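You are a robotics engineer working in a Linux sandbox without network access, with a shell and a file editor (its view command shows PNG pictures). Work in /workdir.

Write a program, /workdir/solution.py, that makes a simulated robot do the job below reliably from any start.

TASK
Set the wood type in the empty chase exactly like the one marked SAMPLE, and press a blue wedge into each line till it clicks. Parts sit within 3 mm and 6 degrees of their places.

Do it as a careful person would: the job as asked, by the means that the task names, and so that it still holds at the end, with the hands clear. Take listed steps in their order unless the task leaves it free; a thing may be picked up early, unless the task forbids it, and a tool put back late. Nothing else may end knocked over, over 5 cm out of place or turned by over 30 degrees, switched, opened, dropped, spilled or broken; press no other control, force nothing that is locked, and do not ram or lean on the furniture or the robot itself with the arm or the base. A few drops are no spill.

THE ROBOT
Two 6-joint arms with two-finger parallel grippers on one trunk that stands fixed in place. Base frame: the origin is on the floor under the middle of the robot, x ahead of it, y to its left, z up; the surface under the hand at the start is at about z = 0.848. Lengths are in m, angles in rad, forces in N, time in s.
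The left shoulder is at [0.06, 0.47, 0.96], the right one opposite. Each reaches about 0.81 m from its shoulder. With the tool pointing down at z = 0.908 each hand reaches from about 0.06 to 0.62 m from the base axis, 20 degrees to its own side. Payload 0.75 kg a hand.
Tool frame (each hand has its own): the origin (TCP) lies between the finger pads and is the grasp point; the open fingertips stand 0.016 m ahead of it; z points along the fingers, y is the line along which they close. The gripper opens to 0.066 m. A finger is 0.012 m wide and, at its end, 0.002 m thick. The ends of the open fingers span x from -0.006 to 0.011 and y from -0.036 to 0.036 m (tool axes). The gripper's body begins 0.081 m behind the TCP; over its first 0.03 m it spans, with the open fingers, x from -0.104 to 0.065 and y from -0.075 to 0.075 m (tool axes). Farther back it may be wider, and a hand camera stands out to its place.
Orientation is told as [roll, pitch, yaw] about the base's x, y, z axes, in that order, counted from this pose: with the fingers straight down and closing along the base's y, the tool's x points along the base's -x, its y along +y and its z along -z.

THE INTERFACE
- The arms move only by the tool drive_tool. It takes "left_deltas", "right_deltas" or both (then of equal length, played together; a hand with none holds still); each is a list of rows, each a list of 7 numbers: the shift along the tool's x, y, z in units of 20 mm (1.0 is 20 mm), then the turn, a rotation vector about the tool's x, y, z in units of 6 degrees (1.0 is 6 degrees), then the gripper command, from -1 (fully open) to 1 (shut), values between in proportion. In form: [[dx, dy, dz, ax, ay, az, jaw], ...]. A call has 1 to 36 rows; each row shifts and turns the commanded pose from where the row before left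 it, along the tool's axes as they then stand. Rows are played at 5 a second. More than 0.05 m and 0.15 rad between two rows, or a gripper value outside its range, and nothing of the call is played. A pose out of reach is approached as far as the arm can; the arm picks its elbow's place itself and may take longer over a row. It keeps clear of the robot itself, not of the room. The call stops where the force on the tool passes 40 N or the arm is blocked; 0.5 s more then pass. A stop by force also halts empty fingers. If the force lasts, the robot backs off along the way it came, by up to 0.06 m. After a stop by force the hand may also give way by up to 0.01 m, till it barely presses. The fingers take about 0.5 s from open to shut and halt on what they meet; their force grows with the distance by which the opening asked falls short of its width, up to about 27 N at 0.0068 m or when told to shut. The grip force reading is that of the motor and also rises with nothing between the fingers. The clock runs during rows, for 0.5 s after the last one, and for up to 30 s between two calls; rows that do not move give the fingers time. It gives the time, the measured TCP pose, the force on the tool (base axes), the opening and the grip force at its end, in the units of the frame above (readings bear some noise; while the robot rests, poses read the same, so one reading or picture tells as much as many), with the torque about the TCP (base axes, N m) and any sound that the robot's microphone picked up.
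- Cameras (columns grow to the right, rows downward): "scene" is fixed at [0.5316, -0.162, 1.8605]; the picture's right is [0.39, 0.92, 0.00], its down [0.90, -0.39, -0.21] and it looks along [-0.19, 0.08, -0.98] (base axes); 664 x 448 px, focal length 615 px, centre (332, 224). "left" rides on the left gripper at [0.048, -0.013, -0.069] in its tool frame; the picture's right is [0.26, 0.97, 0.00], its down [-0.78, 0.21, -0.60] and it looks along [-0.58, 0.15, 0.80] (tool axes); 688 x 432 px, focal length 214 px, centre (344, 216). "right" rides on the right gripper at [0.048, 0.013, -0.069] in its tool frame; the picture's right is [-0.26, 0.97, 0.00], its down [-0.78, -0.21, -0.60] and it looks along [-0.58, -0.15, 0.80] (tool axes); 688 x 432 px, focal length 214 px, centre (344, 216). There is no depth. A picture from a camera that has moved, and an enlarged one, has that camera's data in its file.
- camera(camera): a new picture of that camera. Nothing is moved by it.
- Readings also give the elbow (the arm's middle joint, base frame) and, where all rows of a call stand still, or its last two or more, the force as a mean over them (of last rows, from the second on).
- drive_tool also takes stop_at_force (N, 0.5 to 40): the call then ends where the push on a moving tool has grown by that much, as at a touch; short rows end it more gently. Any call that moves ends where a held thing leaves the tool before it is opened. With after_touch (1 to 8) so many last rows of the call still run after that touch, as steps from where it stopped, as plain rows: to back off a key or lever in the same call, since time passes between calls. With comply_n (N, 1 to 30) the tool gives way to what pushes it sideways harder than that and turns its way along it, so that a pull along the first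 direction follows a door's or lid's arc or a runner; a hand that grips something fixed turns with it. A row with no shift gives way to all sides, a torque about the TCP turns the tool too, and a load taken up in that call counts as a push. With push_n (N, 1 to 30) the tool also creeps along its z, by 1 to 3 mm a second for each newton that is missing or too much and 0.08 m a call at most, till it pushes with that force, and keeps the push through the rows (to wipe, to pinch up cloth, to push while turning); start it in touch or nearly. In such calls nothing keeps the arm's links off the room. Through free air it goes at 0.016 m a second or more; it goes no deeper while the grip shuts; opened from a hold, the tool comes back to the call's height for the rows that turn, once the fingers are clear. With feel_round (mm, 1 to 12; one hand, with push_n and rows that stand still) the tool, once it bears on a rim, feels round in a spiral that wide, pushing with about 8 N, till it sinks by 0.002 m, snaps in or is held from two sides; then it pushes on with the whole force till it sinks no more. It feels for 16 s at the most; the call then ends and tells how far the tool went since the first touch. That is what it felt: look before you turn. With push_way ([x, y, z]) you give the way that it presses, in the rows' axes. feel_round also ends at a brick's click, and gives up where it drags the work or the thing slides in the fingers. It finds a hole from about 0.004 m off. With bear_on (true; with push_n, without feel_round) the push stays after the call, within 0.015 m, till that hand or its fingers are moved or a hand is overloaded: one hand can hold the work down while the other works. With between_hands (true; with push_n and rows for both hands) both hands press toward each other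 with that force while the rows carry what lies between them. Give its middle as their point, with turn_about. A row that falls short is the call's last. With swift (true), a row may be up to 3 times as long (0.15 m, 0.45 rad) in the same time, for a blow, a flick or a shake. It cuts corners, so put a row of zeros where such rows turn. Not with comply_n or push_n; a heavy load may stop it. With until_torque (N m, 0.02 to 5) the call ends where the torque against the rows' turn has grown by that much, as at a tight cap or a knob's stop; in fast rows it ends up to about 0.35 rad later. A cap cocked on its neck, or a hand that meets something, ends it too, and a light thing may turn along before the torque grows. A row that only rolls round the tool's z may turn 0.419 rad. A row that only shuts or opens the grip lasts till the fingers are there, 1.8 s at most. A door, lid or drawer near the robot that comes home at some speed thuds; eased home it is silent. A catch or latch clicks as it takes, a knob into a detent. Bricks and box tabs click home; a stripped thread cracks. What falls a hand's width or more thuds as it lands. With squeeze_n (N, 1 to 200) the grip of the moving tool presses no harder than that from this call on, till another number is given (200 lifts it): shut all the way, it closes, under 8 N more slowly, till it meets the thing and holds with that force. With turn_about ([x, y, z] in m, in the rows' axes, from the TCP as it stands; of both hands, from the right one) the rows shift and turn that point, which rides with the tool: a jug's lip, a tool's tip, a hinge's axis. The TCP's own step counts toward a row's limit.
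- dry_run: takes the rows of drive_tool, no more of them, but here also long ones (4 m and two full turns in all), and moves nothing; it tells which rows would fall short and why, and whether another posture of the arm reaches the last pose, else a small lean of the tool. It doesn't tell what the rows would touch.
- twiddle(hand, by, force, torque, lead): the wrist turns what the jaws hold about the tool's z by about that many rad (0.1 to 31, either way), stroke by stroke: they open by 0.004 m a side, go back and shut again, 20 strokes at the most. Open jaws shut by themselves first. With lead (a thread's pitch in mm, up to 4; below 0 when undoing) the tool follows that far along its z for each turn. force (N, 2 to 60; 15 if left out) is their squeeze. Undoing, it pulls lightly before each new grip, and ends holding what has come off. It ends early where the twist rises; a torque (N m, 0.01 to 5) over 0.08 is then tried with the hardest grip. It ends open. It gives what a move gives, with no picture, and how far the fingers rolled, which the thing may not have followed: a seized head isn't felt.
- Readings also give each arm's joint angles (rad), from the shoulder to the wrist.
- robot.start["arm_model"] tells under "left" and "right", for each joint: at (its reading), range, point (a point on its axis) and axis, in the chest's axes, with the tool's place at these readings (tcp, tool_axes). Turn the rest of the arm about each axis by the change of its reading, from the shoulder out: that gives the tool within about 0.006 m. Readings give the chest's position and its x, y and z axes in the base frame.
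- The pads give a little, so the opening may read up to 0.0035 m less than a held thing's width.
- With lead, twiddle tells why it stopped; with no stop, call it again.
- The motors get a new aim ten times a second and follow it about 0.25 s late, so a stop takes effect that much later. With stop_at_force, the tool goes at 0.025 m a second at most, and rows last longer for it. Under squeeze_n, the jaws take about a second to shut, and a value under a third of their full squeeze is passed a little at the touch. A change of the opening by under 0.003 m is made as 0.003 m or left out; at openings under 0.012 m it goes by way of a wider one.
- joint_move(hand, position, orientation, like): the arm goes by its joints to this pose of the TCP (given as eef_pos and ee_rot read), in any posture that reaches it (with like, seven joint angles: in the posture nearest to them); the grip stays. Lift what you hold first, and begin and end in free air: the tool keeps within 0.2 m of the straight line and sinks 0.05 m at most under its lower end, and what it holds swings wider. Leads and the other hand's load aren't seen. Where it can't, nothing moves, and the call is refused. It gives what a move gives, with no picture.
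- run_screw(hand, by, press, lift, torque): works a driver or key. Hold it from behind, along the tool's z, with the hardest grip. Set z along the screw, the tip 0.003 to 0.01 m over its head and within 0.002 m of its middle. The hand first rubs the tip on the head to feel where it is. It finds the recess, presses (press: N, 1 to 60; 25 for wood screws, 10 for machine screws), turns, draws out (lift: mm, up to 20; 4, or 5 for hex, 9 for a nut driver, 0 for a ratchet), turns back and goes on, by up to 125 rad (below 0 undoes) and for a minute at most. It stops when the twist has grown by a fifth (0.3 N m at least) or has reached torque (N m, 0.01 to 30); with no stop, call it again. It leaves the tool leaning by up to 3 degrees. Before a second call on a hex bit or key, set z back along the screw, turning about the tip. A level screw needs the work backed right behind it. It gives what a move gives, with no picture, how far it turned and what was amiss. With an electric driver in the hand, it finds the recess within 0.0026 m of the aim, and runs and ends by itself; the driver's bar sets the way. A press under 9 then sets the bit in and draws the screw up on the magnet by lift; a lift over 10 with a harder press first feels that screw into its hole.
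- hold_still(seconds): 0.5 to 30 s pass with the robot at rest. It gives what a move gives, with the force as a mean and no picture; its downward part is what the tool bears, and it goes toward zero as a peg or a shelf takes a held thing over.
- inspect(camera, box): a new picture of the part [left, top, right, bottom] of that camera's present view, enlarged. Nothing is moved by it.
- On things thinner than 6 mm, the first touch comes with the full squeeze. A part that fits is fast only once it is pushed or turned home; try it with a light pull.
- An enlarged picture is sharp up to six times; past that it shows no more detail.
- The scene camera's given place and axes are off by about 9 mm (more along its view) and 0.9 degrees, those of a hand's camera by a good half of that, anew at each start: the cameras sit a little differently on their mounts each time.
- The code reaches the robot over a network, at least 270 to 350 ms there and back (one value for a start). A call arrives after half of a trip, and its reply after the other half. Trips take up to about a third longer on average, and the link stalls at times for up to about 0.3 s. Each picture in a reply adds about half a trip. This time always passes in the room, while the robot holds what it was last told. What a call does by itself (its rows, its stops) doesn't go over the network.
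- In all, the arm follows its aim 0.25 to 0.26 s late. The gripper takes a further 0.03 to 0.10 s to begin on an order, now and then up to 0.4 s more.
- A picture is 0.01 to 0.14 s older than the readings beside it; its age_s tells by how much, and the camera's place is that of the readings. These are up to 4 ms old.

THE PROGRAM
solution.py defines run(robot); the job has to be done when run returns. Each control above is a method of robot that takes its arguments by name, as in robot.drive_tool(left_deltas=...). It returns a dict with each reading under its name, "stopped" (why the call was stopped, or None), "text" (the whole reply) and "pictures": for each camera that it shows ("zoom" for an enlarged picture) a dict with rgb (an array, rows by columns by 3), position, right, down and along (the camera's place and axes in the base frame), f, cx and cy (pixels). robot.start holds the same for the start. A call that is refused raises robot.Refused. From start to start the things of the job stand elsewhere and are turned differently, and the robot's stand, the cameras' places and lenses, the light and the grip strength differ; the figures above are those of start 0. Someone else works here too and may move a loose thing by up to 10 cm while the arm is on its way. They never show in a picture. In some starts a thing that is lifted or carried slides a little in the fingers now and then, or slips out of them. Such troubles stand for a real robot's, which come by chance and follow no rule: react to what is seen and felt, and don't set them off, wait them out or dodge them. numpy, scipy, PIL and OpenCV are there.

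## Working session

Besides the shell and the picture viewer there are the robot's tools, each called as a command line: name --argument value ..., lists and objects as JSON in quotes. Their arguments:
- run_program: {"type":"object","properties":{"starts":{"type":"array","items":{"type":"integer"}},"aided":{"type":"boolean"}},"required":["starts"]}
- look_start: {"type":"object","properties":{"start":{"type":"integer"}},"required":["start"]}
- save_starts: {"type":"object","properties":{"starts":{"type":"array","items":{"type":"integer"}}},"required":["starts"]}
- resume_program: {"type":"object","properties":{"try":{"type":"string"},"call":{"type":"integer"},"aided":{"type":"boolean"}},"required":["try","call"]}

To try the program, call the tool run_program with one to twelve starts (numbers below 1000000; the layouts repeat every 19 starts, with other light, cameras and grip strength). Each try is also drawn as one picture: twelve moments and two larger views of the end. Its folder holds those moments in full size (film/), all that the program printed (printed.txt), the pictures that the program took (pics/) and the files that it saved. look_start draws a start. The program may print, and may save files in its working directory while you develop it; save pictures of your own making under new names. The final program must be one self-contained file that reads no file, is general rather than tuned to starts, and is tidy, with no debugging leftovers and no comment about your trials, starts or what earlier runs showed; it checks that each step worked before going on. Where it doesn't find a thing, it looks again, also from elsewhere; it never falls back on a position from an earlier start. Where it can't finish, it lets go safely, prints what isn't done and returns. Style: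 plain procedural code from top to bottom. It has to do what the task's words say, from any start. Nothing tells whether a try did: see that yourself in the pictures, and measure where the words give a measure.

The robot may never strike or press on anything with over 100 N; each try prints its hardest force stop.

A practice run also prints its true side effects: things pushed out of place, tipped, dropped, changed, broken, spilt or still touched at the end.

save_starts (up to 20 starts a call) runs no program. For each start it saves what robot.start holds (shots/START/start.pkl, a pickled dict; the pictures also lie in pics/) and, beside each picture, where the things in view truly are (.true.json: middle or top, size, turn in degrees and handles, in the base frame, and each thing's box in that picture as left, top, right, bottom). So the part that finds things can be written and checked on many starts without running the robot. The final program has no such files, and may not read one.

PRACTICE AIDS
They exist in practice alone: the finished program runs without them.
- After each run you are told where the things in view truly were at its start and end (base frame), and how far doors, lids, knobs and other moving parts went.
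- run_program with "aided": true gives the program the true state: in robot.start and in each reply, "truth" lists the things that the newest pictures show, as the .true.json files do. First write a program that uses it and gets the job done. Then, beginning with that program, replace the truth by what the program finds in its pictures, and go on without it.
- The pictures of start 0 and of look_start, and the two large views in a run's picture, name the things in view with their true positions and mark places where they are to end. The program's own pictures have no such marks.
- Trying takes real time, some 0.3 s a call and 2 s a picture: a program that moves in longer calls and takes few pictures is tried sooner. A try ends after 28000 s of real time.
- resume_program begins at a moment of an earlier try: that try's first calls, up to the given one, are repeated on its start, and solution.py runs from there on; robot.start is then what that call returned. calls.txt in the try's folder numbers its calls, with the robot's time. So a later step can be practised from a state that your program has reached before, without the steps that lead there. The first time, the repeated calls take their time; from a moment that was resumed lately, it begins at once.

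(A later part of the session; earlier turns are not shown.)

```bash
cd /workdir && wc -l src/*.py && cat src/p1_base.py
```

```text
  488 src/p1_base.py
  393 src/p2_scene.py
  273 src/p3_arm.py
  179 src/p4_work.py
  259 src/p5_hand.py
 1592 total
"""Copy the SAMPLE forme into the empty chase and lock each line with a wedge.

The scene camera reads the sample and lists the loose parts. The hand cameras measure each
part and the chase from close by. Poses are 4x4 matrices in the base frame. A part's or a
chase's own frame stands under its middle, with x along the line of type and z up.
"""
from types import SimpleNamespace

import cv2
import numpy as np
from scipy import ndimage
from scipy.spatial.transform import Rotation

SIDE = {"left": 1.0, "right": -1.0}
DOWN = np.diag([-1.0, 1.0, -1.0])
UPPER_ARM = np.array([0.0595, 0.0, 0.3])
FOREARM = 0.3
HAND = 0.1998
JOINT_LIMITS = np.array([(-3.0, -1.75, 0.41, -3.0, 0.1, -3.02), (3.0, 1.2, 3.0, 3.0, 2.17, 3.02)])
FRICTION = np.array([0.003, 0.017, 0.007, 0.003, 0.004, 0.004])
STIFFNESS = np.array([100.0, 135.0, 200.0, 80.0, 80.0, 10.0])
FINGERTIP = np.array([0.005, 0.0, 0.0142])
PAD = FINGERTIP - [0.0, 0.0, 0.004]
HAND_CORNERS = np.array([(x, side * y, z) for side in (-1, 1)
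                         for x, y, z in ((-0.107, 0.025, -0.095), (0.062, 0.025, -0.057), (0.0, 0.075, -0.081))])

CHASE_SIZE = np.array([0.1791, 0.1626, 0.016])
CHASE_FLOOR = 0.006
LINE_LENGTH = 0.1515
LINE_WIDTH = 0.031
LINES = (0.052, 0.0, -0.052)
BODY = 0.030
BLOCK_HEIGHT = 0.020
RELIEF = 0.003
WEDGE_WIDTH, WEDGE_FOOT, WEDGE_TAPER, WEDGE_HEIGHT = 0.016, 0.0115, 0.008, 0.0225
TRAY_FLOOR = 0.004
GRAIN = 0.00025
SLACK = 0.0008
WORK_MIDDLE = (0.45, 0.0)
TABLE_HEIGHT = 0.85
MOST_STEPS = 150
MOST_SETBACKS = 12

WOOD, DARK, RED, BLUE, GREEN = range(5)


def require(condition, trouble):
    """Give up the present step unless the condition holds."""
    if not condition:
        raise RuntimeError(trouble)


# ---------------------------------------------------------------- geometry

def frame(rotation=np.eye(3), position=(0.0, 0.0, 0.0)):
    pose = np.eye(4)
    pose[:3, :3] = rotation
    pose[:3, 3] = position
    return pose


def shift(x, y, z):
    return frame(position=(x, y, z))


def turn(axis, angle):
    i, j = {"x": (1, 2), "y": (2, 0), "z": (0, 1)}[axis]
    pose = np.eye(4)
    pose[i, i] = pose[j, j] = np.cos(angle)
    pose[j, i] = np.sin(angle)
    pose[i, j] = -pose[j, i]
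    return pose


def inverse(pose):
    return frame(pose[:3, :3].T, -pose[:3, :3].T @ pose[:3, 3])


def carry(pose, points):
    return np.asarray(points) @ pose[:3, :3].T + pose[:3, 3]


def from_twist(twist):
    return frame(cv2.Rodrigues(np.array(twist[3:6], float))[0], twist[:3])


def to_twist(pose):
    return np.r_[pose[:3, 3], Rotation.from_matrix(pose[:3, :3]).as_rotvec()]


def unit(vectors):
    return vectors / np.maximum(np.linalg.norm(vectors, axis=-1, keepdims=True), 1e-12)


def ramp(values, low, high):
    return np.clip((values - low) / (high - low), 0.0, 1.0)


def spaced(start, end, step):
    count = max(2, int(round(np.linalg.norm(np.subtract(end, start)) / step)))
    return np.linspace(start, end, 2 * count + 1)[1::2]


def yaw_of(pose):
    return np.arctan2(pose[1, 0], pose[0, 0])


def distance(a, b):
    return np.linalg.norm(a[:3, 3] - b[:3, 3])


def spread_of(*sigmas):
    return np.diag(np.square(sigmas))


def spread_about(pivot, *sigmas):
    """The covariance of a pose that is uncertain by sigmas along and about the axes of a pivot fixed to it."""
    slopes = np.array([to_twist(pivot @ from_twist(nudge) @ inverse(pivot)) for nudge in 1e-5 * np.eye(6)]).T / 1e-5
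    return slopes @ spread_of(*sigmas) @ slopes.T


def shoulder(hand):
    return np.array([0.06, 0.47 * SIDE[hand], 0.96])


def forward(hand, q):
    return (shift(*shoulder(hand)) @ turn("z", q[0]) @ turn("y", q[1]) @ shift(*UPPER_ARM)
            @ turn("y", q[2]) @ shift(0, 0, FOREARM)
            @ turn("z", q[3]) @ turn("y", q[4]) @ turn("z", q[5]) @ shift(0, 0, HAND))


def joints_for(hand, tools):
    """Joint angles for one tool pose or a stack of them. Beyond its reach the arm points toward the pose."""
    x, y, z = np.moveaxis(tools[..., :3, 3] - HAND * tools[..., :3, 2] - shoulder(hand), -1, 0)
    upper, crank = np.linalg.norm(UPPER_ARM), np.arctan2(UPPER_ARM[0], UPPER_ARM[2])
    bend = np.arccos(np.clip((x * x + y * y + z * z - upper ** 2 - FOREARM ** 2) / (2 * upper * FOREARM), -1, 0.972))
    waist = np.arctan2(y, x)
    pitch = np.arctan2(np.hypot(x, y), z) - np.arctan2(FOREARM * np.sin(bend), upper + FOREARM * np.cos(bend)) + bend
    ahead = np.stack([np.cos(waist) * np.sin(pitch), np.sin(waist) * np.sin(pitch), np.cos(pitch)], axis=-1)
    aside = np.stack([-np.sin(waist), np.cos(waist), np.zeros_like(waist)], axis=-1)
    rest = np.stack([np.cross(aside, ahead), aside, ahead], axis=-2) @ tools[..., :3, :3]
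    return np.stack([waist, pitch - bend - crank, bend + crank, np.arctan2(rest[..., 1, 2], rest[..., 0, 2]),
                     np.arccos(np.clip(rest[..., 2, 2], -1, 1)), np.arctan2(rest[..., 2, 1], -rest[..., 2, 0])], axis=-1)


# ---------------------------------------------------------------- models of the things

def edge_rows(start, end, first, second, step):
    """Samples of an edge: place, direction and the normals of the two faces that meet there."""
    way = unit(np.subtract(end, start))
    return [(point, way, first, second) for point in spaced(start, end, step)]


def prism(section, depth, colour, step):
    """A convex body whose x-z section, given anticlockwise, is drawn out along y."""
    ends = np.array([[0, -depth / 2, 0], [0, depth / 2, 0]])
    outline = np.array([(x, 0.0, z) for x, z in section])
    following = np.roll(outline, -1, axis=0)
    normals = unit(np.cross([0, 1, 0], following - outline))
    edges, skin = [], []
    for start, end, normal, before in zip(outline, following, normals, np.roll(normals, 1, axis=0)):
        edges += edge_rows(start + ends[0], start + ends[1], normal, before, step)
        for cap in ends:
            edges += edge_rows(start + cap, end + cap, normal, unit(cap), step)
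        skin += [(a + b, normal) for a in spaced(start, end, step) for b in spaced(*ends, step)]
    low, high = outline.min(axis=0) + ends[0], outline.max(axis=0) + ends[1]
    for x in spaced(low[0], high[0], step):
        for z in spaced(low[2], high[2], step):
            if np.all(np.sum(([x, 0, z] - outline) * normals, axis=1) < 0):
                skin += [(cap + [x, 0, z], unit(cap)) for cap in ends]
    model = SimpleNamespace(edges=np.array(edges), skin=np.array(skin), paint=np.full(len(skin), colour),
                            colour=colour, size=high - low, middle=(high + low) / 2, step=step, marks=np.zeros((0, 3)),
                            corners=np.vstack([outline + cap for cap in ends]), symmetric=True, glyph=None)
    model.kind = model.faceless = model
    return model


def box(width, depth, height, colour, step):
    return prism([(-width / 2, 0), (width / 2, 0), (width / 2, height), (-width / 2, height)], depth, colour, step)


def wedge_model():
    half = [(WEDGE_FOOT / 2, 0), (WEDGE_WIDTH / 2, WEDGE_TAPER), (WEDGE_WIDTH / 2, WEDGE_HEIGHT)]
    return prism(half + [(-x, z) for x, z in half[::-1]], BODY, BLUE, 0.0015)


def under_glyph(model, points):
    cells = np.clip((points[:, :2] + model.size[:2] / 2) / GRAIN, 0, np.array(model.glyph.mask.shape) - 1).astype(int)
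    return model.glyph.mask[cells[:, 0], cells[:, 1]]


def block_model(glyph, width):
    """A block with its raised glyph. Its faceless twin stands for it while it lies toppled."""
    model = box(width, BODY, BLOCK_HEIGHT, WOOD, 0.0015)
    model.glyph, model.symmetric = glyph, np.abs(glyph.shape - np.rot90(glyph.shape, 2)).mean() < 0.1
    inked = under_glyph(model, model.skin[:, 0]) & (model.skin[:, 1, 2] > 0.5)
    rim = model.skin[inked, 0] + [0, 0, RELIEF / 2]
    walls = [(point + way * model.step / 2, way) for way in np.array([(1, 0, 0), (0, 1, 0), (-1, 0, 0), (0, -1, 0)])
             for point in rim[~under_glyph(model, rim + way * model.step)]]
    model.paint[inked] = glyph.colour
    model.skin[inked, 0, 2] += RELIEF
    model.skin, model.paint = np.vstack([model.skin, walls]), np.r_[model.paint, np.full(len(walls), glyph.colour)]
    sides = model.skin[:, 1, 2] < 0.5
    model.faceless = SimpleNamespace(**dict(vars(model), skin=model.skin[sides], paint=model.paint[sides]))
    return model


def chase_model():
    """The dark frame with the rims and floors of its three lines and its white label."""
    model = box(*CHASE_SIZE, DARK, 0.004)
    top, up = CHASE_SIZE[2], np.array([0.0, 0.0, 1.0])
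    square = np.array([(-1, -1, 0), (1, -1, 0), (1, 1, 0), (-1, 1, 0), (-1, -1, 0)]) / 2
    label_middle, label_size = np.array([0, -0.0743, top]), np.array([0.0702, 0.0117, 1])
    edges = []
    for y in LINES:
        rim = square * [LINE_LENGTH, LINE_WIDTH, 0] + [0, y, top]
        for start, end in zip(rim, rim[1:]):
            inward, depth = unit(np.cross(up, end - start)), up * (top - CHASE_FLOOR)
            edges += edge_rows(start, end, up, inward, model.step)
            edges += edge_rows(start - depth, end - depth, inward, inward, 2 * model.step)
    label = square * label_size + label_middle
    for start, end in zip(label, label[1:]):
        edges += edge_rows(start, end, up, up, model.step)
    model.edges = np.vstack([model.edges, edges])
    points = model.skin[:, 0]
    on_label = np.all(np.abs(points - label_middle) < label_size / 2, axis=1) & (points[:, 2] == top)
    in_line = (np.abs(points[:, 0]) < LINE_LENGTH / 2) & (np.abs(points[:, 1:2] - LINES).min(axis=1) < LINE_WIDTH / 2)
    model.marks = points[on_label]
    ys = np.sort(np.r_[np.add.outer(LINES, [-LINE_WIDTH / 2, LINE_WIDTH / 2]).ravel(), -CHASE_SIZE[1] / 2, CHASE_SIZE[1] / 2])
    end = box((CHASE_SIZE[0] - LINE_LENGTH) / 2, *CHASE_SIZE[1:], DARK, 0.1)
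    model.bars = ([(box(CHASE_SIZE[0], b - a, top, DARK, 0.1), shift(0, (a + b) / 2, 0)) for a, b in ys.reshape(-1, 2)]
                  + [(end, shift(side * (CHASE_SIZE[0] + LINE_LENGTH) / 4, 0, 0)) for side in (-1, 1)]
                  + [(box(*CHASE_SIZE[:2], CHASE_FLOOR, DARK, 0.1), frame())])
    model.skin, model.paint = model.skin[~on_label & ~in_line], model.paint[~on_label & ~in_line]
    return model


def finger_model(opening):
    """The outline of the two fingertips as the hand's own camera sees it, in the tool frame."""
    outline = np.array([(-0.0089, 0.0025, -0.011), (0.0, 0.0, 0.0142), (0.010, 0.0, 0.0142),
                        (0.010, 0.0017, 0.0142), (0.015, 0.0130, -0.011)])
    edges = []
    for side in (-1, 1):
        points = (outline + [0, opening / 2, 0]) * [1, side, 1]
        for start, end in zip(points, points[1:]):
            edges += [(point, side * unit(end - start)) for point in spaced(start, end, 0.001)]
    return np.array(edges)


def clearance(points, things):
    """How far points lie outside the nearest of the things, each taken as a box."""
    room = np.full(points.shape[:-1], 1.0)
    for model, pose in things:
        room = np.minimum(room, (np.abs(carry(inverse(pose), points) - model.middle) - model.size / 2).max(axis=-1))
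    return room


def middle_of(model, pose):
    return carry(pose, model.middle)


def near(point, things, reach):
    return [thing for thing in things if clearance(point, [thing]) < reach]


def probes(model, eye):
    """Points seen from the eye, the colour to look for at each and whether it should be there."""
    to_eye = unit(eye - model.skin[:, 0])
    share, paint = np.sum(to_eye * model.skin[:, 1], axis=1), model.paint.copy()
    seen = share > 1e-3
    if model.glyph:
        over = model.skin[:, 0, 2:] - BLOCK_HEIGHT
        passing = model.skin[:, 0] + to_eye * over / np.maximum(-to_eye[:, 2:], 1e-6)
        seen &= (over[:, 0] < 1e-6) | np.any(np.abs(passing[:, :2]) > model.size[:2] / 2, axis=1)
        face = np.flatnonzero(seen & (model.skin[:, 1, 2] > 0.5))
        for rise in (RELIEF / 2, RELIEF):
            paint[face[under_glyph(model, model.skin[face, 0] + rise * to_eye[face] / share[face, None])]] = model.glyph.colour
    place, _, first, second = model.edges.transpose(1, 0, 2)
    outer = np.sum((eye - place) * first, axis=1) * np.sum((eye - place) * second, axis=1) < 0
    outer &= np.any(np.abs(place[:, :2]) > model.size[:2] / 2 - 0.005, axis=1)
    beside = [(place + k * model.step * unit(first + second))[outer] for k in (1, 2)]
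    beside = np.vstack(beside + [model.marks])
    count = len(beside)
    return (np.vstack([model.skin[seen, 0], beside]), np.r_[paint[seen], np.full(count, model.colour)],
            np.r_[share[seen], -np.ones(count)])


# ---------------------------------------------------------------- pictures

def colour_maps(rgb):
    """How much each pixel looks like wood, dark grey, red, blue and green, from 0 to 1."""
    smooth = cv2.GaussianBlur(rgb.astype(np.float32) / 255, (0, 0), 0.7)
    hue, sat, value = cv2.split(cv2.cvtColor(smooth, cv2.COLOR_RGB2HSV))
    warm = (hue > 15) & (hue < 55) & (sat > 0.3) & (value > 0.3)
    tint = hue - 14 * (sat - 0.6)
    table_tint = float(np.median(np.r_[tint[warm & (tint < 31) & (sat > 0.55)], np.full(2000, 25.5)]))
    value /= np.percentile(np.r_[value[warm], np.full(200, 0.6)], 75)
    green = ramp(sat, 0.12, 0.22) * ramp(np.abs(hue - 135), 50, 35)
    vivid = sat + 0.2 * ramp(value, 0.6, 0.9) + 0.22 * ramp(hue, 224, 204)
    return cv2.merge([
        ramp(tint - table_tint, 2.5, 6.5) * ramp(hue, 80, 60) * ramp(sat, 0.15, 0.28) * ramp(value, 0.12, 0.2),
        ramp(value, 0.8, 0.6) * ramp(sat * value, 0.22, 0.14) * (1 - green),
        ramp(np.abs(hue - 180), 161, 168) * ramp(sat, 0.3, 0.45),
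        ramp(np.abs(hue - 211), 29, 21) * ramp(vivid, 0.48, 0.58) * ramp(value, 0.08, 0.15),
        green])


def view_of(picture):
    axes = Rotation.from_matrix(np.column_stack([picture["right"], picture["down"], picture["along"]]))
    rgb = np.asarray(picture["rgb"])
    return SimpleNamespace(rgb=rgb, maps=colour_maps(rgb), f=picture["f"],
                           tones=cv2.GaussianBlur(np.sqrt(rgb.astype(np.float32) + 20), (0, 0), 0.7),
                           centre=np.array([picture["cx"], picture["cy"]]) - 0.5,
                           pose=frame(axes.as_matrix(), picture["position"]), tool=None, opening=None)


def project(view, points):
    local = (np.asarray(points) - view.pose[:3, 3]) @ view.pose[:3, :3]
    return local[..., :2] / np.maximum(local[..., 2:], 1e-3) * view.f + view.centre


def sample(image, pixels):
    """The image at pixels laid out as rows by columns by 2."""
    grid = pixels.astype(np.float32)
    layers = [cv2.remap(layer, grid, None, cv2.INTER_LINEAR, borderMode=cv2.BORDER_REPLICATE)
              for layer in cv2.split(image)]
    return np.stack(layers, axis=-1)


def in_picture(view, pixels):
    return np.all((pixels > 2) & (pixels < np.array(view.rgb.shape[1::-1]) - 3), axis=-1)


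def top_view(view, pose, half_x, half_y, step):
    """The colour maps on a grid in the x-y plane of a pose, indexed [x, y], and the grid itself."""
    xs, ys = (np.arange(-round(half / step), round(half / step) + 1) * step for half in (half_x, half_y))
    grid = np.stack(np.meshgrid(xs, ys, [0.0], indexing="ij"), axis=-1)[:, :, 0]
    pixels = project(view, carry(pose, grid))
    return sample(view.maps, pixels) * in_picture(view, pixels)[..., None], grid


def in_sight(view, points, screens):
    """Which points are in the picture and hidden neither by the fingers nor by the screens."""
    eye = view.pose[:3, 3]
    clear = in_picture(view, project(view, points))
    for model, pose in screens:
        start = carry(inverse(pose), eye)
        rays = carry(inverse(pose), points) - start + 1e-9
        bounds = np.array([model.corners.min(axis=0) - 0.003, model.corners.max(axis=0) + 0.003])
        cuts = (bounds[:, None] - start) / rays
        clear &= cuts.min(axis=0).max(axis=1) > np.minimum(cuts.max(axis=0).min(axis=1), 1)
    if view.tool is not None:
        start = carry(inverse(view.tool), eye)
        rays = carry(inverse(view.tool), points) - start
        along = np.clip((np.linspace(-0.05, 0.016, 23)[:, None] - start[2]) / np.maximum(rays[:, 2], 1e-6), 0, 1)
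        x, y, z = np.moveaxis(start + along[..., None] * rays, -1, 0)
        back, out = 0.0165 - z, np.abs(y) - view.opening / 2
        clear &= ~np.any((back > 0) & (out > 0.001) & (out < 0.003 + 0.45 * back) & (x > -0.001 - 0.22 * back)
                         & (x < 0.011 + 0.25 * back + 0.008 * (back > 0.055)), axis=0)
    return clear


# ---------------------------------------------------------------- fitting models to pictures

def probes_in_view(view, things, screens):
    found = []
    for model, pose in things:
        points, paint, weight = probes(model, carry(inverse(pose), view.pose[:3, 3]))
        found.append((carry(pose, points), paint, weight))
    points, paint, weight = (np.concatenate(column) for column in zip(*found))
    clear = in_sight(view, points, screens)
    return points[clear], paint[clear], weight[clear]


def colours_at(maps, columns, rows, paint):
    height, width, layers = maps.shape
    cells = np.clip(rows + 0.5, 0, height - 1).astype(np.int32) * width + np.clip(columns + 0.5, 0, width - 1).astype(np.int32)
    return maps.take(cells * layers + paint)


def likeness(view, model, pose, screens=(), slack=0.0):
    """The share of a model's colours that the picture shows at this pose, or within slack of it."""
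    points, paint, weight = probes_in_view(view, [(model, pose)], screens)
    if len(points) < 40:
        return 0.0
    ring = slack * view.f / distance(view.pose, pose) * np.r_[0, np.exp(2j * np.pi * np.arange(6) / 6)][:, None]
    columns, rows = project(view, points).T
    shown = (colours_at(view.maps, columns + ring.real, rows + ring.imag, paint) - 0.5) * weight
    return 0.5 + shown.max(axis=0).sum() / np.abs(weight).sum()


def fit_colours(view, pose, doubt, things, screens=()):
    """Search, within the covariance doubt, for the pose at which the things' colours fit best."""
    points, paint, weight = probes_in_view(view, things, screens)
    if len(points) < 40:
        return pose
    dice = np.random.default_rng(0)
    chosen = dice.permutation(len(points))[:min(350 * len(things), 700)]
    points = np.c_[carry(inverse(pose), points[chosen]), np.ones(len(chosen))].T.astype(np.float32)
    paint, weight = paint[chosen], (weight[chosen] / np.abs(weight[chosen]).sum()).astype(np.float32)
    root = np.linalg.cholesky(doubt)
    camera = np.c_[np.eye(3, 2) * view.f, [*view.centre, 1]] @ (inverse(view.pose) @ pose)[:3]
    blur = np.sqrt(np.trace(doubt[:3, :3]) / 3) * view.f / max(camera[2, 3], 0.05)
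    best, spread = np.zeros((1, 6)), 1.5
    while spread * blur > 1.0 or spread > 0.5:
        size = 2 * int(min(0.4 * spread * blur, 8)) + 1
        maps = cv2.blur(view.maps, (size, size)) if size > 1 else view.maps
        count = 1500 if spread * blur > 20 else 400
        tries = np.vstack([best, best[dice.integers(len(best), size=count)] + dice.normal(0, spread, (count, 6))])
        twists = tries @ root.T
        moves = np.tile(np.eye(4), (len(tries), 1, 1))
        moves[:, :3, :3], moves[:, :3, 3] = Rotation.from_rotvec(twists[:, 3:]).as_matrix(), twists[:, :3]
        columns, rows, depth = (camera @ moves).astype(np.float32).transpose(1, 0, 2) @ points
        depth = np.maximum(depth, 1e-3)
        score = colours_at(maps, columns / depth, rows / depth, paint) @ weight - 0.002 * np.sum(tries ** 2, axis=1)
        best, spread = tries[np.argsort(-score)[:12]], spread * 0.6
    return pose @ from_twist(root @ best[0])


def find_edges(view, points, ways, reach, colour=None):
    """The nearest clear edge across each model edge: its pixel, the normal and whether there is one."""
    pixels = project(view, points)
    along = unit(project(view, points + 1e-4 * ways) - pixels)
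    across = along[:, ::-1] * [-1, 1]
    offsets = np.arange(-reach - 1, reach + 1.01, 0.5)
    line = pixels[:, None] + offsets[:, None] * across[:, None]
    profile = sample(view.tones, np.concatenate([line + k * along[:, None] for k in (-1.5, 0, 1.5)]))
    profile = profile.reshape(3, len(points), -1, 3).mean(axis=0)
    slope = np.linalg.norm(profile[:, 2:] - profile[:, :-2], axis=2)
    before, here, after = slope[:, :-2], slope[:, 1:-1], slope[:, 2:]
    score = np.minimum(here, 0.8) * (here >= np.maximum(before, after)) * np.exp(-(offsets[2:-2] / reach) ** 2)
    if colour is not None:
        shade = np.ascontiguousarray(view.maps[..., colour])
        score *= 0.15 + 0.85 * sample(shade, line[:, 2:-2] + 2 * across[:, None])[..., 0]
    pick = np.arange(len(points)), score.argmax(axis=1)
    fine = 0.25 * (before[pick] - after[pick]) / np.minimum(before[pick] - 2 * here[pick] + after[pick], -1e-6)
    return pixels + (offsets[2:-2][pick[1]] + fine)[:, None] * across, across, score[pick] > 0.12


def edges_in_view(view, model, pose, screens):
    """The model's visible edges, directed so that the body lies on the positive side of an outline."""
    place, way, first, second = model.edges.transpose(1, 0, 2)
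    to_eye = unit(carry(inverse(pose), view.pose[:3, 3]) - place)
    facing = np.sort([np.sum(to_eye * first, axis=1), np.sum(to_eye * second, axis=1)], axis=0)
    shown = ((facing[0] * facing[1] < 0) | (facing[0] > 0.12)) & (np.abs(np.sum(to_eye * way, axis=1)) < 0.93)
    shown &= in_sight(view, carry(pose, place), screens)
    outward = np.sum(np.cross(to_eye, way) * (first + second), axis=1, keepdims=True)
    return place[shown], (way * np.where(outward < 0, -1, 1))[shown]


def robust_step(gaps, found, reach, stiffness, offset):
    """The twist that closes the gaps (as they are, then with each axis nudged), and the share closed."""
    slopes, step = (gaps[1:] - gaps[0]) / 1e-5, np.zeros(6)
    for _ in range(6):
        weighted = slopes * found / (1 + ((gaps[0] + step @ slopes) * 4 / reach) ** 2)
        step = -np.linalg.solve(weighted @ slopes.T + stiffness, weighted @ gaps[0] + stiffness @ offset)
    return step, np.mean(found & (np.abs(gaps[0] + step @ slopes) < 1.3))


def fit_edges(view, model, pose, expected, doubt, screens, reaches):
    """Draw a pose onto the picture's edges; also gives the share of the edges that were found."""
    stiffness = np.linalg.inv(doubt)
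    share = 0.0
    for reach in reaches:
        points, ways = edges_in_view(view, model, pose, screens)
        if len(points) < 20:
            return pose, 0.0
        pixels, across, found = find_edges(view, carry(pose, points), ways @ pose[:3, :3].T, reach,
                                           None if model.colour == DARK else model.colour)
        gaps = np.array([np.sum((project(view, carry(pose @ from_twist(nudge), points)) - pixels) * across, axis=1)
                         for nudge in np.vstack([np.zeros(6), 1e-5 * np.eye(6)])])
        step, share = robust_step(gaps, found, reach, stiffness, to_twist(inverse(expected) @ pose))
        pose = pose @ from_twist(step)
    return pose, share


def locate(view, model, starts, doubt, screens=(), reaches=(11, 7, 5, 3, 2, 2)):
    """The best edge fit from several starting poses, the first being the expected one.

    Gives the pose and how well, from 0 to 1, the picture shows its edges and colours.
    """
    fits = []
    for start in starts:
        pose, share = fit_edges(view, model, start, starts[0], doubt, screens, reaches)
        fits.append((pose, (share + 2 * likeness(view, model, pose, screens)) / 3))
    return max(fits, key=lambda fit: fit[1])
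```

```bash
cd /workdir && cat src/p2_scene.py
```

```text
# ---------------------------------------------------------------- reading the table

def take_view(job, camera, pose, point=None, span=None):
    """A picture from a camera standing at pose, enlarged so that it spans so much round a point."""
    wide = job.robot.start["pictures"][camera]
    size = np.array(wide["rgb"].shape[1::-1])
    zoom = 1.0
    if point is not None:
        local = carry(inverse(pose), point)
        zoom = min(6.0, size[1] * local[2] / (span * wide["f"]))
    if zoom < 1.15:
        return view_of(job.robot.camera(camera=camera)["pictures"][camera])
    half = size / zoom / 2
    middle = np.clip(local[:2] / local[2] * wide["f"] + [wide["cx"], wide["cy"]], half, size - half)
    corners = [int(round(value)) for value in np.r_[middle - half, middle + half]]
    return view_of(job.robot.inspect(camera=camera, box=corners)["pictures"]["zoom"])


def scene_view(job, point=None, span=None):
    return take_view(job, "scene", job.scene_pose, point, span)


def find_chases(job, view):
    """Rough poses of the chases in a wide view, best first."""
    step, middle = 0.004, shift(*WORK_MIDDLE, job.table)
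    top = middle @ shift(0, 0, CHASE_SIZE[2])
    maps, grid = top_view(view, top, 0.4, 0.8, step)
    dark = np.where(in_picture(view, project(view, carry(top, grid))), maps[..., DARK] - 0.5, 0)
    points, _, weight = probes(job.frame, np.array([0.0, 0.0, 1.0]))
    weight = weight / np.where(weight > 0, weight[weight > 0].sum(), -weight[weight < 0].sum())
    yaws, scores = np.radians(np.arange(0, 360, 4)), []
    for yaw in yaws:
        stencil = np.zeros((73, 73))
        np.add.at(stencil, tuple(np.rint(carry(turn("z", yaw), points)[:, :2].T / step).astype(int) + 36), weight)
        scores.append(cv2.filter2D(dark, -1, stencil, borderType=cv2.BORDER_CONSTANT))
    scores, poses = np.array(scores), []
    while scores.max() > 0.4 and len(poses) < 4:
        k, i, j = np.unravel_index(scores.argmax(), scores.shape)
        poses.append(middle @ shift(*grid[i, j]) @ turn("z", yaws[k]))
        scores[:, np.linalg.norm(grid - grid[i, j], axis=2) < 0.14] = 0
    return poses


def fit_chase(job, view, rough, height_doubt):
    """The pose, label to the front, of a chase near a rough one, and how well it fits from 0 to 1."""
    row = box(LINE_LENGTH - 0.004, BODY - 0.004, BLOCK_HEIGHT, WOOD, 0.05)
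    screens = [(row, rough @ shift(0, y, CHASE_FLOOR)) for y in LINES if wood_share(view, rough @ shift(0, y, 0)) > 0.05]
    doubt = spread_of(0.004, 0.004, height_doubt, 1e-5, 1e-5, 0.04)
    pose = fit_colours(view, rough, doubt, [(job.frame, rough)], screens)
    pose = max((pose, pose @ turn("z", np.pi)),
               key=lambda way: np.median(sample(view.tones, project(view, carry(way, job.frame.marks))[None])))
    return locate(view, job.frame, [pose], doubt, screens, (7, 5, 3, 2, 2))


def wood_share(view, line):
    face = line @ shift(0, 0, CHASE_FLOOR + BLOCK_HEIGHT)
    return top_view(view, face, LINE_LENGTH / 2, BODY / 2, 0.002)[0][..., WOOD].mean()


def find_tray(job, view):
    """Note the middle of the green tray and the points of its floor that are well off the rim."""
    plane = shift(*WORK_MIDDLE, job.table + TRAY_FLOOR)
    maps, grid = top_view(view, plane, 0.35, 0.7, 0.004)
    labels, _ = ndimage.label(ndimage.binary_opening(maps[..., GREEN] > 0.5, np.ones((2, 2))))
    sizes = np.bincount(labels.ravel(), minlength=2)[1:]
    require(sizes.max() > 800, "the tray is not in sight")
    middle, size, angle = cv2.minAreaRect(grid[labels == sizes.argmax() + 1][:, :2].astype(np.float32))
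    pose = plane @ shift(*middle, 0) @ turn("z", np.radians(angle))
    xs, ys = (np.linspace(-half, half, int(half / 0.005) + 2) for half in np.abs(np.array(size) / 2 - 0.036))
    job.tray, job.floor = pose[:3, 3], carry(pose, [(x, y, 0) for x in xs for y in ys])
    job.slab = box(*size, TRAY_FLOOR, GREEN, 0.1), pose @ shift(0, 0, -TRAY_FLOOR)


def find_lumps(view, middle, known):
    """Points round the middle where a part may lie, other than on the known things, each with
    whether it is on the tray. Those on the tray come first."""
    step, plane = 0.0015, shift(*middle) @ shift(0, 0, BLOCK_HEIGHT / 2)
    maps, grid = top_view(view, plane, 0.3, 0.3, step)
    green = maps[..., GREEN] > 0.5
    on_tray = ndimage.binary_fill_holes(green) & ~green
    coloured = ndimage.binary_closing(maps[..., WOOD] + maps[..., BLUE] > 0.4, np.ones((9, 9)))
    covered = np.zeros(view.rgb.shape[:2], np.uint8)
    for model, pose in known:
        cv2.fillConvexPoly(covered, cv2.convexHull(np.rint(project(view, carry(pose, model.corners))).astype(np.int32)), 1)
    free = sample(covered, project(view, carry(plane, grid)))[..., 0] == 0
    depth = ndimage.gaussian_filter(ndimage.distance_transform_edt((on_tray | coloured) & free), 1.5) * step
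    lumps = []
    while depth.max() > 0.0035:
        cell = np.unravel_index(depth.argmax(), depth.shape)
        lumps.append((middle + grid[cell], on_tray[cell]))
        depth[np.linalg.norm(grid - grid[cell], axis=2) < depth[cell] + 0.017] = 0
    return sorted(lumps, key=lambda lump: (not lump[1], np.linalg.norm(lump[0] - middle)))


def read_glyphs(view, pose, length):
    """The glyphs on a stretch of type whose foot has this pose, in the order of its x axis."""
    face, _ = top_view(view, pose @ shift(0, 0, BLOCK_HEIGHT + RELIEF / 2), length / 2, BODY / 2, GRAIN)
    ink = np.pad(face[3:-3, 5:-5, [WOOD, BLUE, GREEN]].sum(axis=2) < 0.5, ((3, 3), (5, 5)))
    labels, count = ndimage.label(ndimage.binary_opening(ink, np.ones((6, 6))))
    glyphs = []
    for k, bounds in enumerate(ndimage.find_objects(labels), 1):
        mask = labels == k
        if mask.sum() * GRAIN ** 2 > 6e-5:
            glyphs.append(SimpleNamespace(
                mask=mask, colour=RED if face[..., RED][mask].mean() > 0.4 else DARK,
                size=np.array(mask[bounds].shape) * GRAIN,
                shape=cv2.resize(mask[bounds].astype(np.float32), (8, 8), interpolation=cv2.INTER_AREA)))
    return glyphs


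def glyph_gap(a, b):
    return np.abs(a.shape - b.shape).mean() + 10 * np.abs(a.size - b.size).sum() + (a.colour != b.colour)


def read_line(job, foot):
    """The glyphs of a line from its closed end on, and the end (1 or -1) at which its wedge is."""
    view = scene_view(job, carry(foot, [0, 0, BLOCK_HEIGHT]), 0.175)
    face, grid = top_view(view, foot @ shift(0, 0, WEDGE_HEIGHT), LINE_LENGTH / 2, BODY / 2, 0.001)
    blue = face[..., BLUE].mean(axis=1) > 0.5
    require(blue.sum() * 0.001 > WEDGE_WIDTH / 2, "a line of the sample shows no wedge")
    wedge_end = int(np.sign(grid[blue, 0, 0].mean()))
    glyphs = read_glyphs(view, foot @ shift(-wedge_end * WEDGE_WIDTH / 2, 0, 0), LINE_LENGTH - WEDGE_WIDTH - 0.001)
    return glyphs[::wedge_end], wedge_end


def greenness(view, pose, half_x, half_y, step):
    """Green over red, which tells the tray from wood even in shadow, on a top view grid."""
    grid = top_view(view, pose, half_x, half_y, step)[1]
    red, green, _ = cv2.split(sample(view.tones, project(view, carry(pose, grid))))
    return green / red, grid


def measure_side(view, pose, rough):
    """How far along a pose's x axis lies the side of a block that is roughly that far out."""
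    faces_eye = carry(inverse(pose), view.pose[:3, 3])[0] > rough
    green, grid = greenness(view, pose @ shift(rough, 0, 0.0 if faces_eye else BLOCK_HEIGHT), 0.0025, 0.005, GRAIN / 2)
    rise = np.maximum(np.gradient(green.mean(axis=1)), 1e-6) ** 4
    return rough + rise @ grid[:, 0, 0] / rise.sum()


def read_block(view, point):
    """The block that stands at a point on the tray, read from each side: (glyph, width, body, yaw)."""
    green, grid = greenness(view, shift(*point) @ shift(0, 0, BLOCK_HEIGHT / 2), 0.035, 0.035, GRAIN)
    wood = ndimage.binary_closing(cv2.blur(green, (3, 3)) < 1.0, np.ones((7, 7)))
    labels, _ = ndimage.label(wood)
    sizes = np.bincount(labels[np.linalg.norm(grid, axis=2) < 0.02], minlength=2)[1:]
    if sizes.max() * GRAIN ** 2 < 1e-4:
        return []
    outline = cv2.convexHull(grid[labels == sizes.argmax() + 1][:, :2].astype(np.float32))[:, 0]
    ray = point - view.pose[:3, 3]
    yaws = np.radians(np.arange(360).reshape(4, 90))
    axes = np.stack([np.cos(yaws), np.sin(yaws)], axis=-1)
    sides = (axes @ outline.T).max(axis=-1) - np.abs(axes @ ray[:2] / ray[2]) * BLOCK_HEIGHT / 2
    k = np.argmin((sides[0] + sides[2]) * (sides[1] + sides[3]))
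    poses = [shift(*point) @ turn("z", yaw) for yaw in yaws[:, k]]
    sides = [measure_side(view, pose, rough) for pose, rough in zip(poses, sides[:, k])]
    readings = []
    for quarter, pose in enumerate(poses):
        right, back, left, front = np.roll(sides, -quarter)
        glyphs = read_glyphs(view, pose @ shift((right - left) / 2, (back - front) / 2, 0), left + right)
        readings += [(glyph, left + right, back + front, yaw_of(pose)) for glyph in glyphs]
    return readings


def read_sample(job, wide):
    """Find both chases, read the sample and note, line by line, which kind of part goes where."""
    job.sample = job.chase = None
    for rough in find_chases(job, wide):
        if job.sample is None or job.chase is None:
            view = scene_view(job, rough[:3, 3], 0.27)
            pose, fit = max((fit_chase(job, view, rough @ turn("z", yaw), 0.015) for yaw in (0, np.pi / 2)), key=lambda found: found[1])
            if fit > 0.8 and min(wood_share(view, pose @ shift(0, y, 0)) for y in LINES) > 0.1:
                job.sample = pose
            elif fit > 0.8:
                job.chase = pose
    require(job.sample is not None and job.chase is not None, "the two chases are not in sight")
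    job.table = job.chase[2, 3]
    texts = [read_line(job, job.sample @ shift(0, y, CHASE_FLOOR)) for y in LINES]

    find_tray(job, wide)
    view = scene_view(job, job.tray, 0.38)
    readings = [reading for point, on_tray in find_lumps(view, job.tray, []) if on_tray
                for reading in read_block(scene_view(job, point, 0.12), point)]
    require(readings, "there is no type on the tray")
    wedge, kinds, lines = wedge_model(), {}, []
    for y, (glyphs, wedge_end) in zip(LINES, texts):
        models = []
        for glyph in glyphs:
            gaps = [glyph_gap(glyph, other) + 40 * abs(body - BODY) for other, _, body, _ in readings]
            best = int(np.argmin(gaps))
            note("glyph", best, readings[best][1] * 1e3, readings[best][2] * 1e3, np.sort(gaps)[:5] * 100, np.sort([glyph_gap(readings[best][0], readings[k][0]) for k in kinds])[:2] * 100)
            require(gaps[best] < 0.25, "a letter of the sample is not on the tray")
            best = next(k for k in [*kinds, best] if glyph_gap(readings[k][0], readings[best][0]) < 0.12)
            models.append(kinds.setdefault(best, block_model(*readings[best][:2])))
        widths = np.array([model.size[0] for model in models + [wedge]])
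        require(abs(widths.sum() - LINE_LENGTH) < 0.008, "a line of the sample was misread")
        widths += (LINE_LENGTH - 0.001 - widths.sum()) / len(widths)
        places = wedge_end * (np.cumsum(widths) - widths / 2 - LINE_LENGTH / 2)
        lines.append([SimpleNamespace(model=model, place=shift(x, y, CHASE_FLOOR), way=wedge_end,
                                      filled=False, locked=False, setbacks=0)
                      for model, x in zip(models + [wedge], places)])
    job.lines, job.kinds = lines, [wedge, *kinds.values()]
    job.upright = np.angle(sum(np.exp(1j * readings[k][3]) for k, model in kinds.items() if not model.symmetric))


def parts_set(job, chase):
    return [(slot.model, chase @ slot.place) for line in job.lines for slot in line if slot.filled]


def follow_chase(job, wide):
    """Measure the chase anew, wherever it has got to. Gives a close view of it."""
    view = scene_view(job, job.chase[:3, 3], 0.25)
    pose, fit = fit_chase(job, view, job.chase, 1e-5)
    if fit < 0.8:
        note("CHASE LOST", fit)
        rough = min(find_chases(job, wide), key=lambda rough: distance(rough, job.chase), default=job.chase)
        view = scene_view(job, rough[:3, 3], 0.25)
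        pose, fit = max((fit_chase(job, view, rough @ turn("z", yaw), 1e-5) for yaw in (0, np.pi / 2)), key=lambda found: found[1])
    note("chase", pose[:3, 3] * 1e3, np.degrees(yaw_of(pose)), fit)
    require(fit > 0.75, "the chase is not in sight")
    job.chase = pose
    return view


def is_there(job, view, model, pose, screens=()):
    """Whether the picture shows this very kind of part at the pose, the right way round."""
    own = likeness(view, model, pose, screens, SLACK)
    if pose[2, 2] < 0.95:
        return own > 0.8
    rival = max(likeness(view, kind, pose @ turn("z", yaw), screens, SLACK) for kind in job.kinds for yaw in (0, np.pi)
                if kind is not model or (yaw and not model.symmetric))
    if own < max(0.9, rival - 0.005):
        note("doubt", model.size[0] * 1e3, own, rival)
    return own > max(0.86, rival - 0.02)


def is_set(job, view, slot):
    """Whether the picture shows a slot's part in its place."""
    place = job.chase @ slot.place
    screens = [other for other in parts_set(job, job.chase) if 0.001 < distance(other[1], place) < 0.04]
    doubt = spread_of(0.003, 0.001, 1e-5, 1e-5, 1e-5, 0.01)
    pose = fit_colours(view, place, doubt, [(slot.model, place)], screens)
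    note("check" if distance(pose, place) < 0.0026 and is_there(job, view, slot.model, pose, screens) else "UNSOUND", to_twist(inverse(place) @ pose) * 1e3, slot.model.size[0] * 1e3, likeness(view, slot.model, pose, screens))
    return distance(pose, place) < 0.0026 and is_there(job, view, slot.model, pose, screens)


def check_lines(job, view):
    """Till its line is locked, a part counts as set only while it and those before it are seen in place."""
    for line in job.lines:
        sound = True
        for slot in line:
            slot.filled = sound = line[-1].locked or (sound and slot.filled and is_set(job, view, slot))


def in_chase(chase, point, margin=0.0):
    return np.all(np.abs(carry(inverse(chase), point)[:2]) < CHASE_SIZE[:2] / 2 + margin)


def is_stray(job, part):
    """Whether a loose part is not upright, or lies on a chase or on other parts."""
    pose = part[1]
    return pose[2, 2] < 0.9999 or pose[2, 3] > job.table + TRAY_FLOOR + 0.001


def solids(job):
    """All that a part may lie on or a finger may meet."""
    return ([(bar, chase @ place) for chase in (job.chase, job.sample) for bar, place in job.frame.bars]
            + [(slot.model, job.sample @ slot.place) for line in job.lines for slot in line]
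            + parts_set(job, job.chase) + job.loose)


def let_rest(job, view, model, pose):
    """Slide a pose along the line of sight to the lowest place where it cuts into nothing."""
    middle = middle_of(model, pose)
    points = middle + (carry(pose, model.edges[::2, 0]) - middle) * [0.8, 0.8, 1]
    ray = view.pose[:3, 3] - middle
    slides = np.outer(job.table + np.arange(0, 0.04, 0.001) - points[:, 2].min(), ray / ray[2])
    room = clearance(points + slides[:, None] + [0, 0, 0.0005], near(middle, solids(job) + [job.slab], 0.04))
    return shift(*slides[np.argmax(room.min(axis=1) > 0)]) @ pose


def match(view, model, start, sigmas, screens):
    """Fit a part near a pose that is uncertain by sigmas in the base's axes: (score, model, pose)."""
    doubt = spread_about(frame(start[:3, :3].T, model.middle), *sigmas)
    start = fit_colours(view, start, doubt, [(model, start)], screens)
    pose, fit = locate(view, model, [start], doubt, screens, (5, 3, 2))
    hidden = 1 - in_sight(view, carry(pose, model.skin[::7, 0]), screens).mean()
    return (fit + 3 * likeness(view, model, pose, screens, SLACK)) / 4 - ramp(hidden, 0.5, 1.5), model, pose


def best_of(matches):
    return max(matches, key=lambda found: found[0])


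def match_standing(job, view, point, screens):
    """The best match of an upright part near a point."""
    pose = shift(*point) @ turn("z", job.upright)
    for quarters, slack, swing in ((1, 0.004, 0.8), (4, 0.001, 0.08)):
        score, model, pose = best_of(match(view, kind, pose @ turn("z", quarter * np.pi / 2), (slack, slack, 1e-5, 1e-5, 1e-5, swing), screens)
                                     for kind in job.kinds for quarter in range(quarters))
        pose = let_rest(job, view, model, pose)
    known = yaw_of(job.last_put) if distance(job.last_put, pose) < 0.02 else job.upright
    return score, model, pose @ turn("z", np.pi * (model.symmetric and np.cos(yaw_of(pose) - known) < 0))


def match_toppled(view, kind, middle, screens):
    """The best match of a part of this kind that leans or has fallen over near a point."""
    matches = []
    for tip in (frame(), turn("x", np.pi / 2), turn("y", np.pi / 2), turn("x", np.pi)):
        model = kind if tip[2, 2] > 0.5 else kind.faceless
        for yaw in np.arange(8) * np.pi / 4:
            start = shift(*middle) @ turn("z", yaw) @ tip @ shift(*-model.middle)
            matches.append(match(view, model, start, (0.003, 0.003, 1e-5, 0.15, 0.15, 0.3), screens))
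    matches.sort(key=lambda found: -found[0])
    return best_of(matches + [match(view, *found[1:], (0.001, 0.001, 1e-5, 0.2, 0.2, 0.1), screens) for found in matches[:8]])


def tell_top(job, view, kind, pose, screens):
    """Of the poses in which a part has much the same outline as in this one, the likeliest."""
    pivot = shift(*kind.middle)
    doubt = spread_about(pivot, 0.001, 0.001, 0.001, 0.02, 0.02, 0.02)
    expected = job.last_put if distance(job.last_put @ pivot, pose @ pivot) < 0.025 else pose
    poses = [pose @ pivot @ turn("x", half * np.pi) @ turn("z", quarter * np.pi / 2) @ inverse(pivot)
             for half in range(2) for quarter in range(4)]
    return max(poses, key=lambda way: locate(view, kind, [way], doubt, screens, (5, 3, 2))[1]
               + 0.001 * np.sum(way[:3, :3] * expected[:3, :3]))


def identify(job, view, point):
    """The part that lies at a point, as (model, pose), or None."""
    screens = near(point, job.loose + parts_set(job, job.chase), 0.03)
    score, kind, pose = match_standing(job, view, point, screens)
    first = score
    if score < 0.93 or kind.colour == BLUE:
        kinds = [kind] if kind.colour == BLUE else [other for other in missing(job) if other.colour == WOOD]
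        toppled = [match_toppled(view, other, middle_of(kind, pose), screens) for other in kinds]
        toppled = [found for found in toppled if found[0] > max(0.91, score + (0.06 if found[2][2, 2] > 0.95 else 0.02))]
        score, model, pose = best_of([(score, kind, pose)] + toppled)
        kind = model.kind
        if toppled or kind.colour == BLUE:
            pose = let_rest(job, view, kind, tell_top(job, view, kind, pose, screens))
    model = kind if pose[2, 2] > 0.5 else kind.faceless
    note("identify", model.size[0] * 1e3, pose[:3, 3] * 1e3, np.degrees(yaw_of(pose)), pose[2, :3], np.array([first, score]) * 100, view=(view, model, pose, screens))
    return (model, pose) if score > 0.85 else None


def missing(job):
    """The kinds of which fewer parts are at hand than are still needed."""
    wanted = [slot.model for line in job.lines for slot in line if not slot.filled]
    at_hand = [model.kind for model, _ in job.loose] + [arm.load.kind for arm in job.arms.values() if arm.load]
    return [kind for kind in job.kinds if sum(model is kind for model in wanted) > sum(model is kind for model in at_hand)]


def find_changes(job, wide):
    """Points of the table that look different since all the parts were last at hand, the plainest first."""
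    plane = shift(*WORK_MIDDLE, job.table + TRAY_FLOOR)
    points = carry(plane, top_view(wide, plane, 0.4, 0.8, 0.002)[1])
    pixels = project(wide, points + [0, 0, BLOCK_HEIGHT])
    change = np.abs(sample(wide.maps - job.before.maps, pixels)[..., [WOOD, BLUE]]).sum(axis=2) * in_picture(wide, pixels)
    change, found = ndimage.gaussian_filter(change, 4), []
    while change.max() > 0.15 and len(found) < 8:
        found.append(points[np.unravel_index(change.argmax(), change.shape)])
        change[np.linalg.norm(points - found[-1], axis=2) < 0.025] = 0
    return found


def examine(job, points, close_view):
    """Look closely at one point after another for as long as parts are missing."""
    for point in points:
        if missing(job) and not near(point + [0, 0, BLOCK_HEIGHT / 2], job.loose, 0.002):
            part = identify(job, close_view(point), point)
            job.loose += [part] if part else []


def survey(job):
    """Look the table over: where the tray and the chase are, what is set and what lies loose."""
    wide = scene_view(job)
    job.before = job.before or wide
    find_tray(job, wide)
    view = follow_chase(job, wide)
    check_lines(job, view)
    on_chase = [point for point, _ in find_lumps(view, job.chase[:3, 3] + [0, 0, CHASE_FLOOR], parts_set(job, job.chase))
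                if in_chase(job.chase, point)]
    view = scene_view(job, job.tray, 0.38)
    job.loose = [part for part in job.loose if not is_stray(job, part) and is_there(job, view, *part)]
    for elsewhere in ([], on_chase + find_changes(job, wide)):
        on_tray = [point for point, inside in find_lumps(view, job.tray, job.loose) if inside]
        examine(job, elsewhere + on_tray, lambda point: scene_view(job, point, 0.12))
    if not missing(job) and not any(is_stray(job, part) for part in job.loose):
        job.before = wide
    note("survey", len(job.loose), "missing", len(missing(job)))
```

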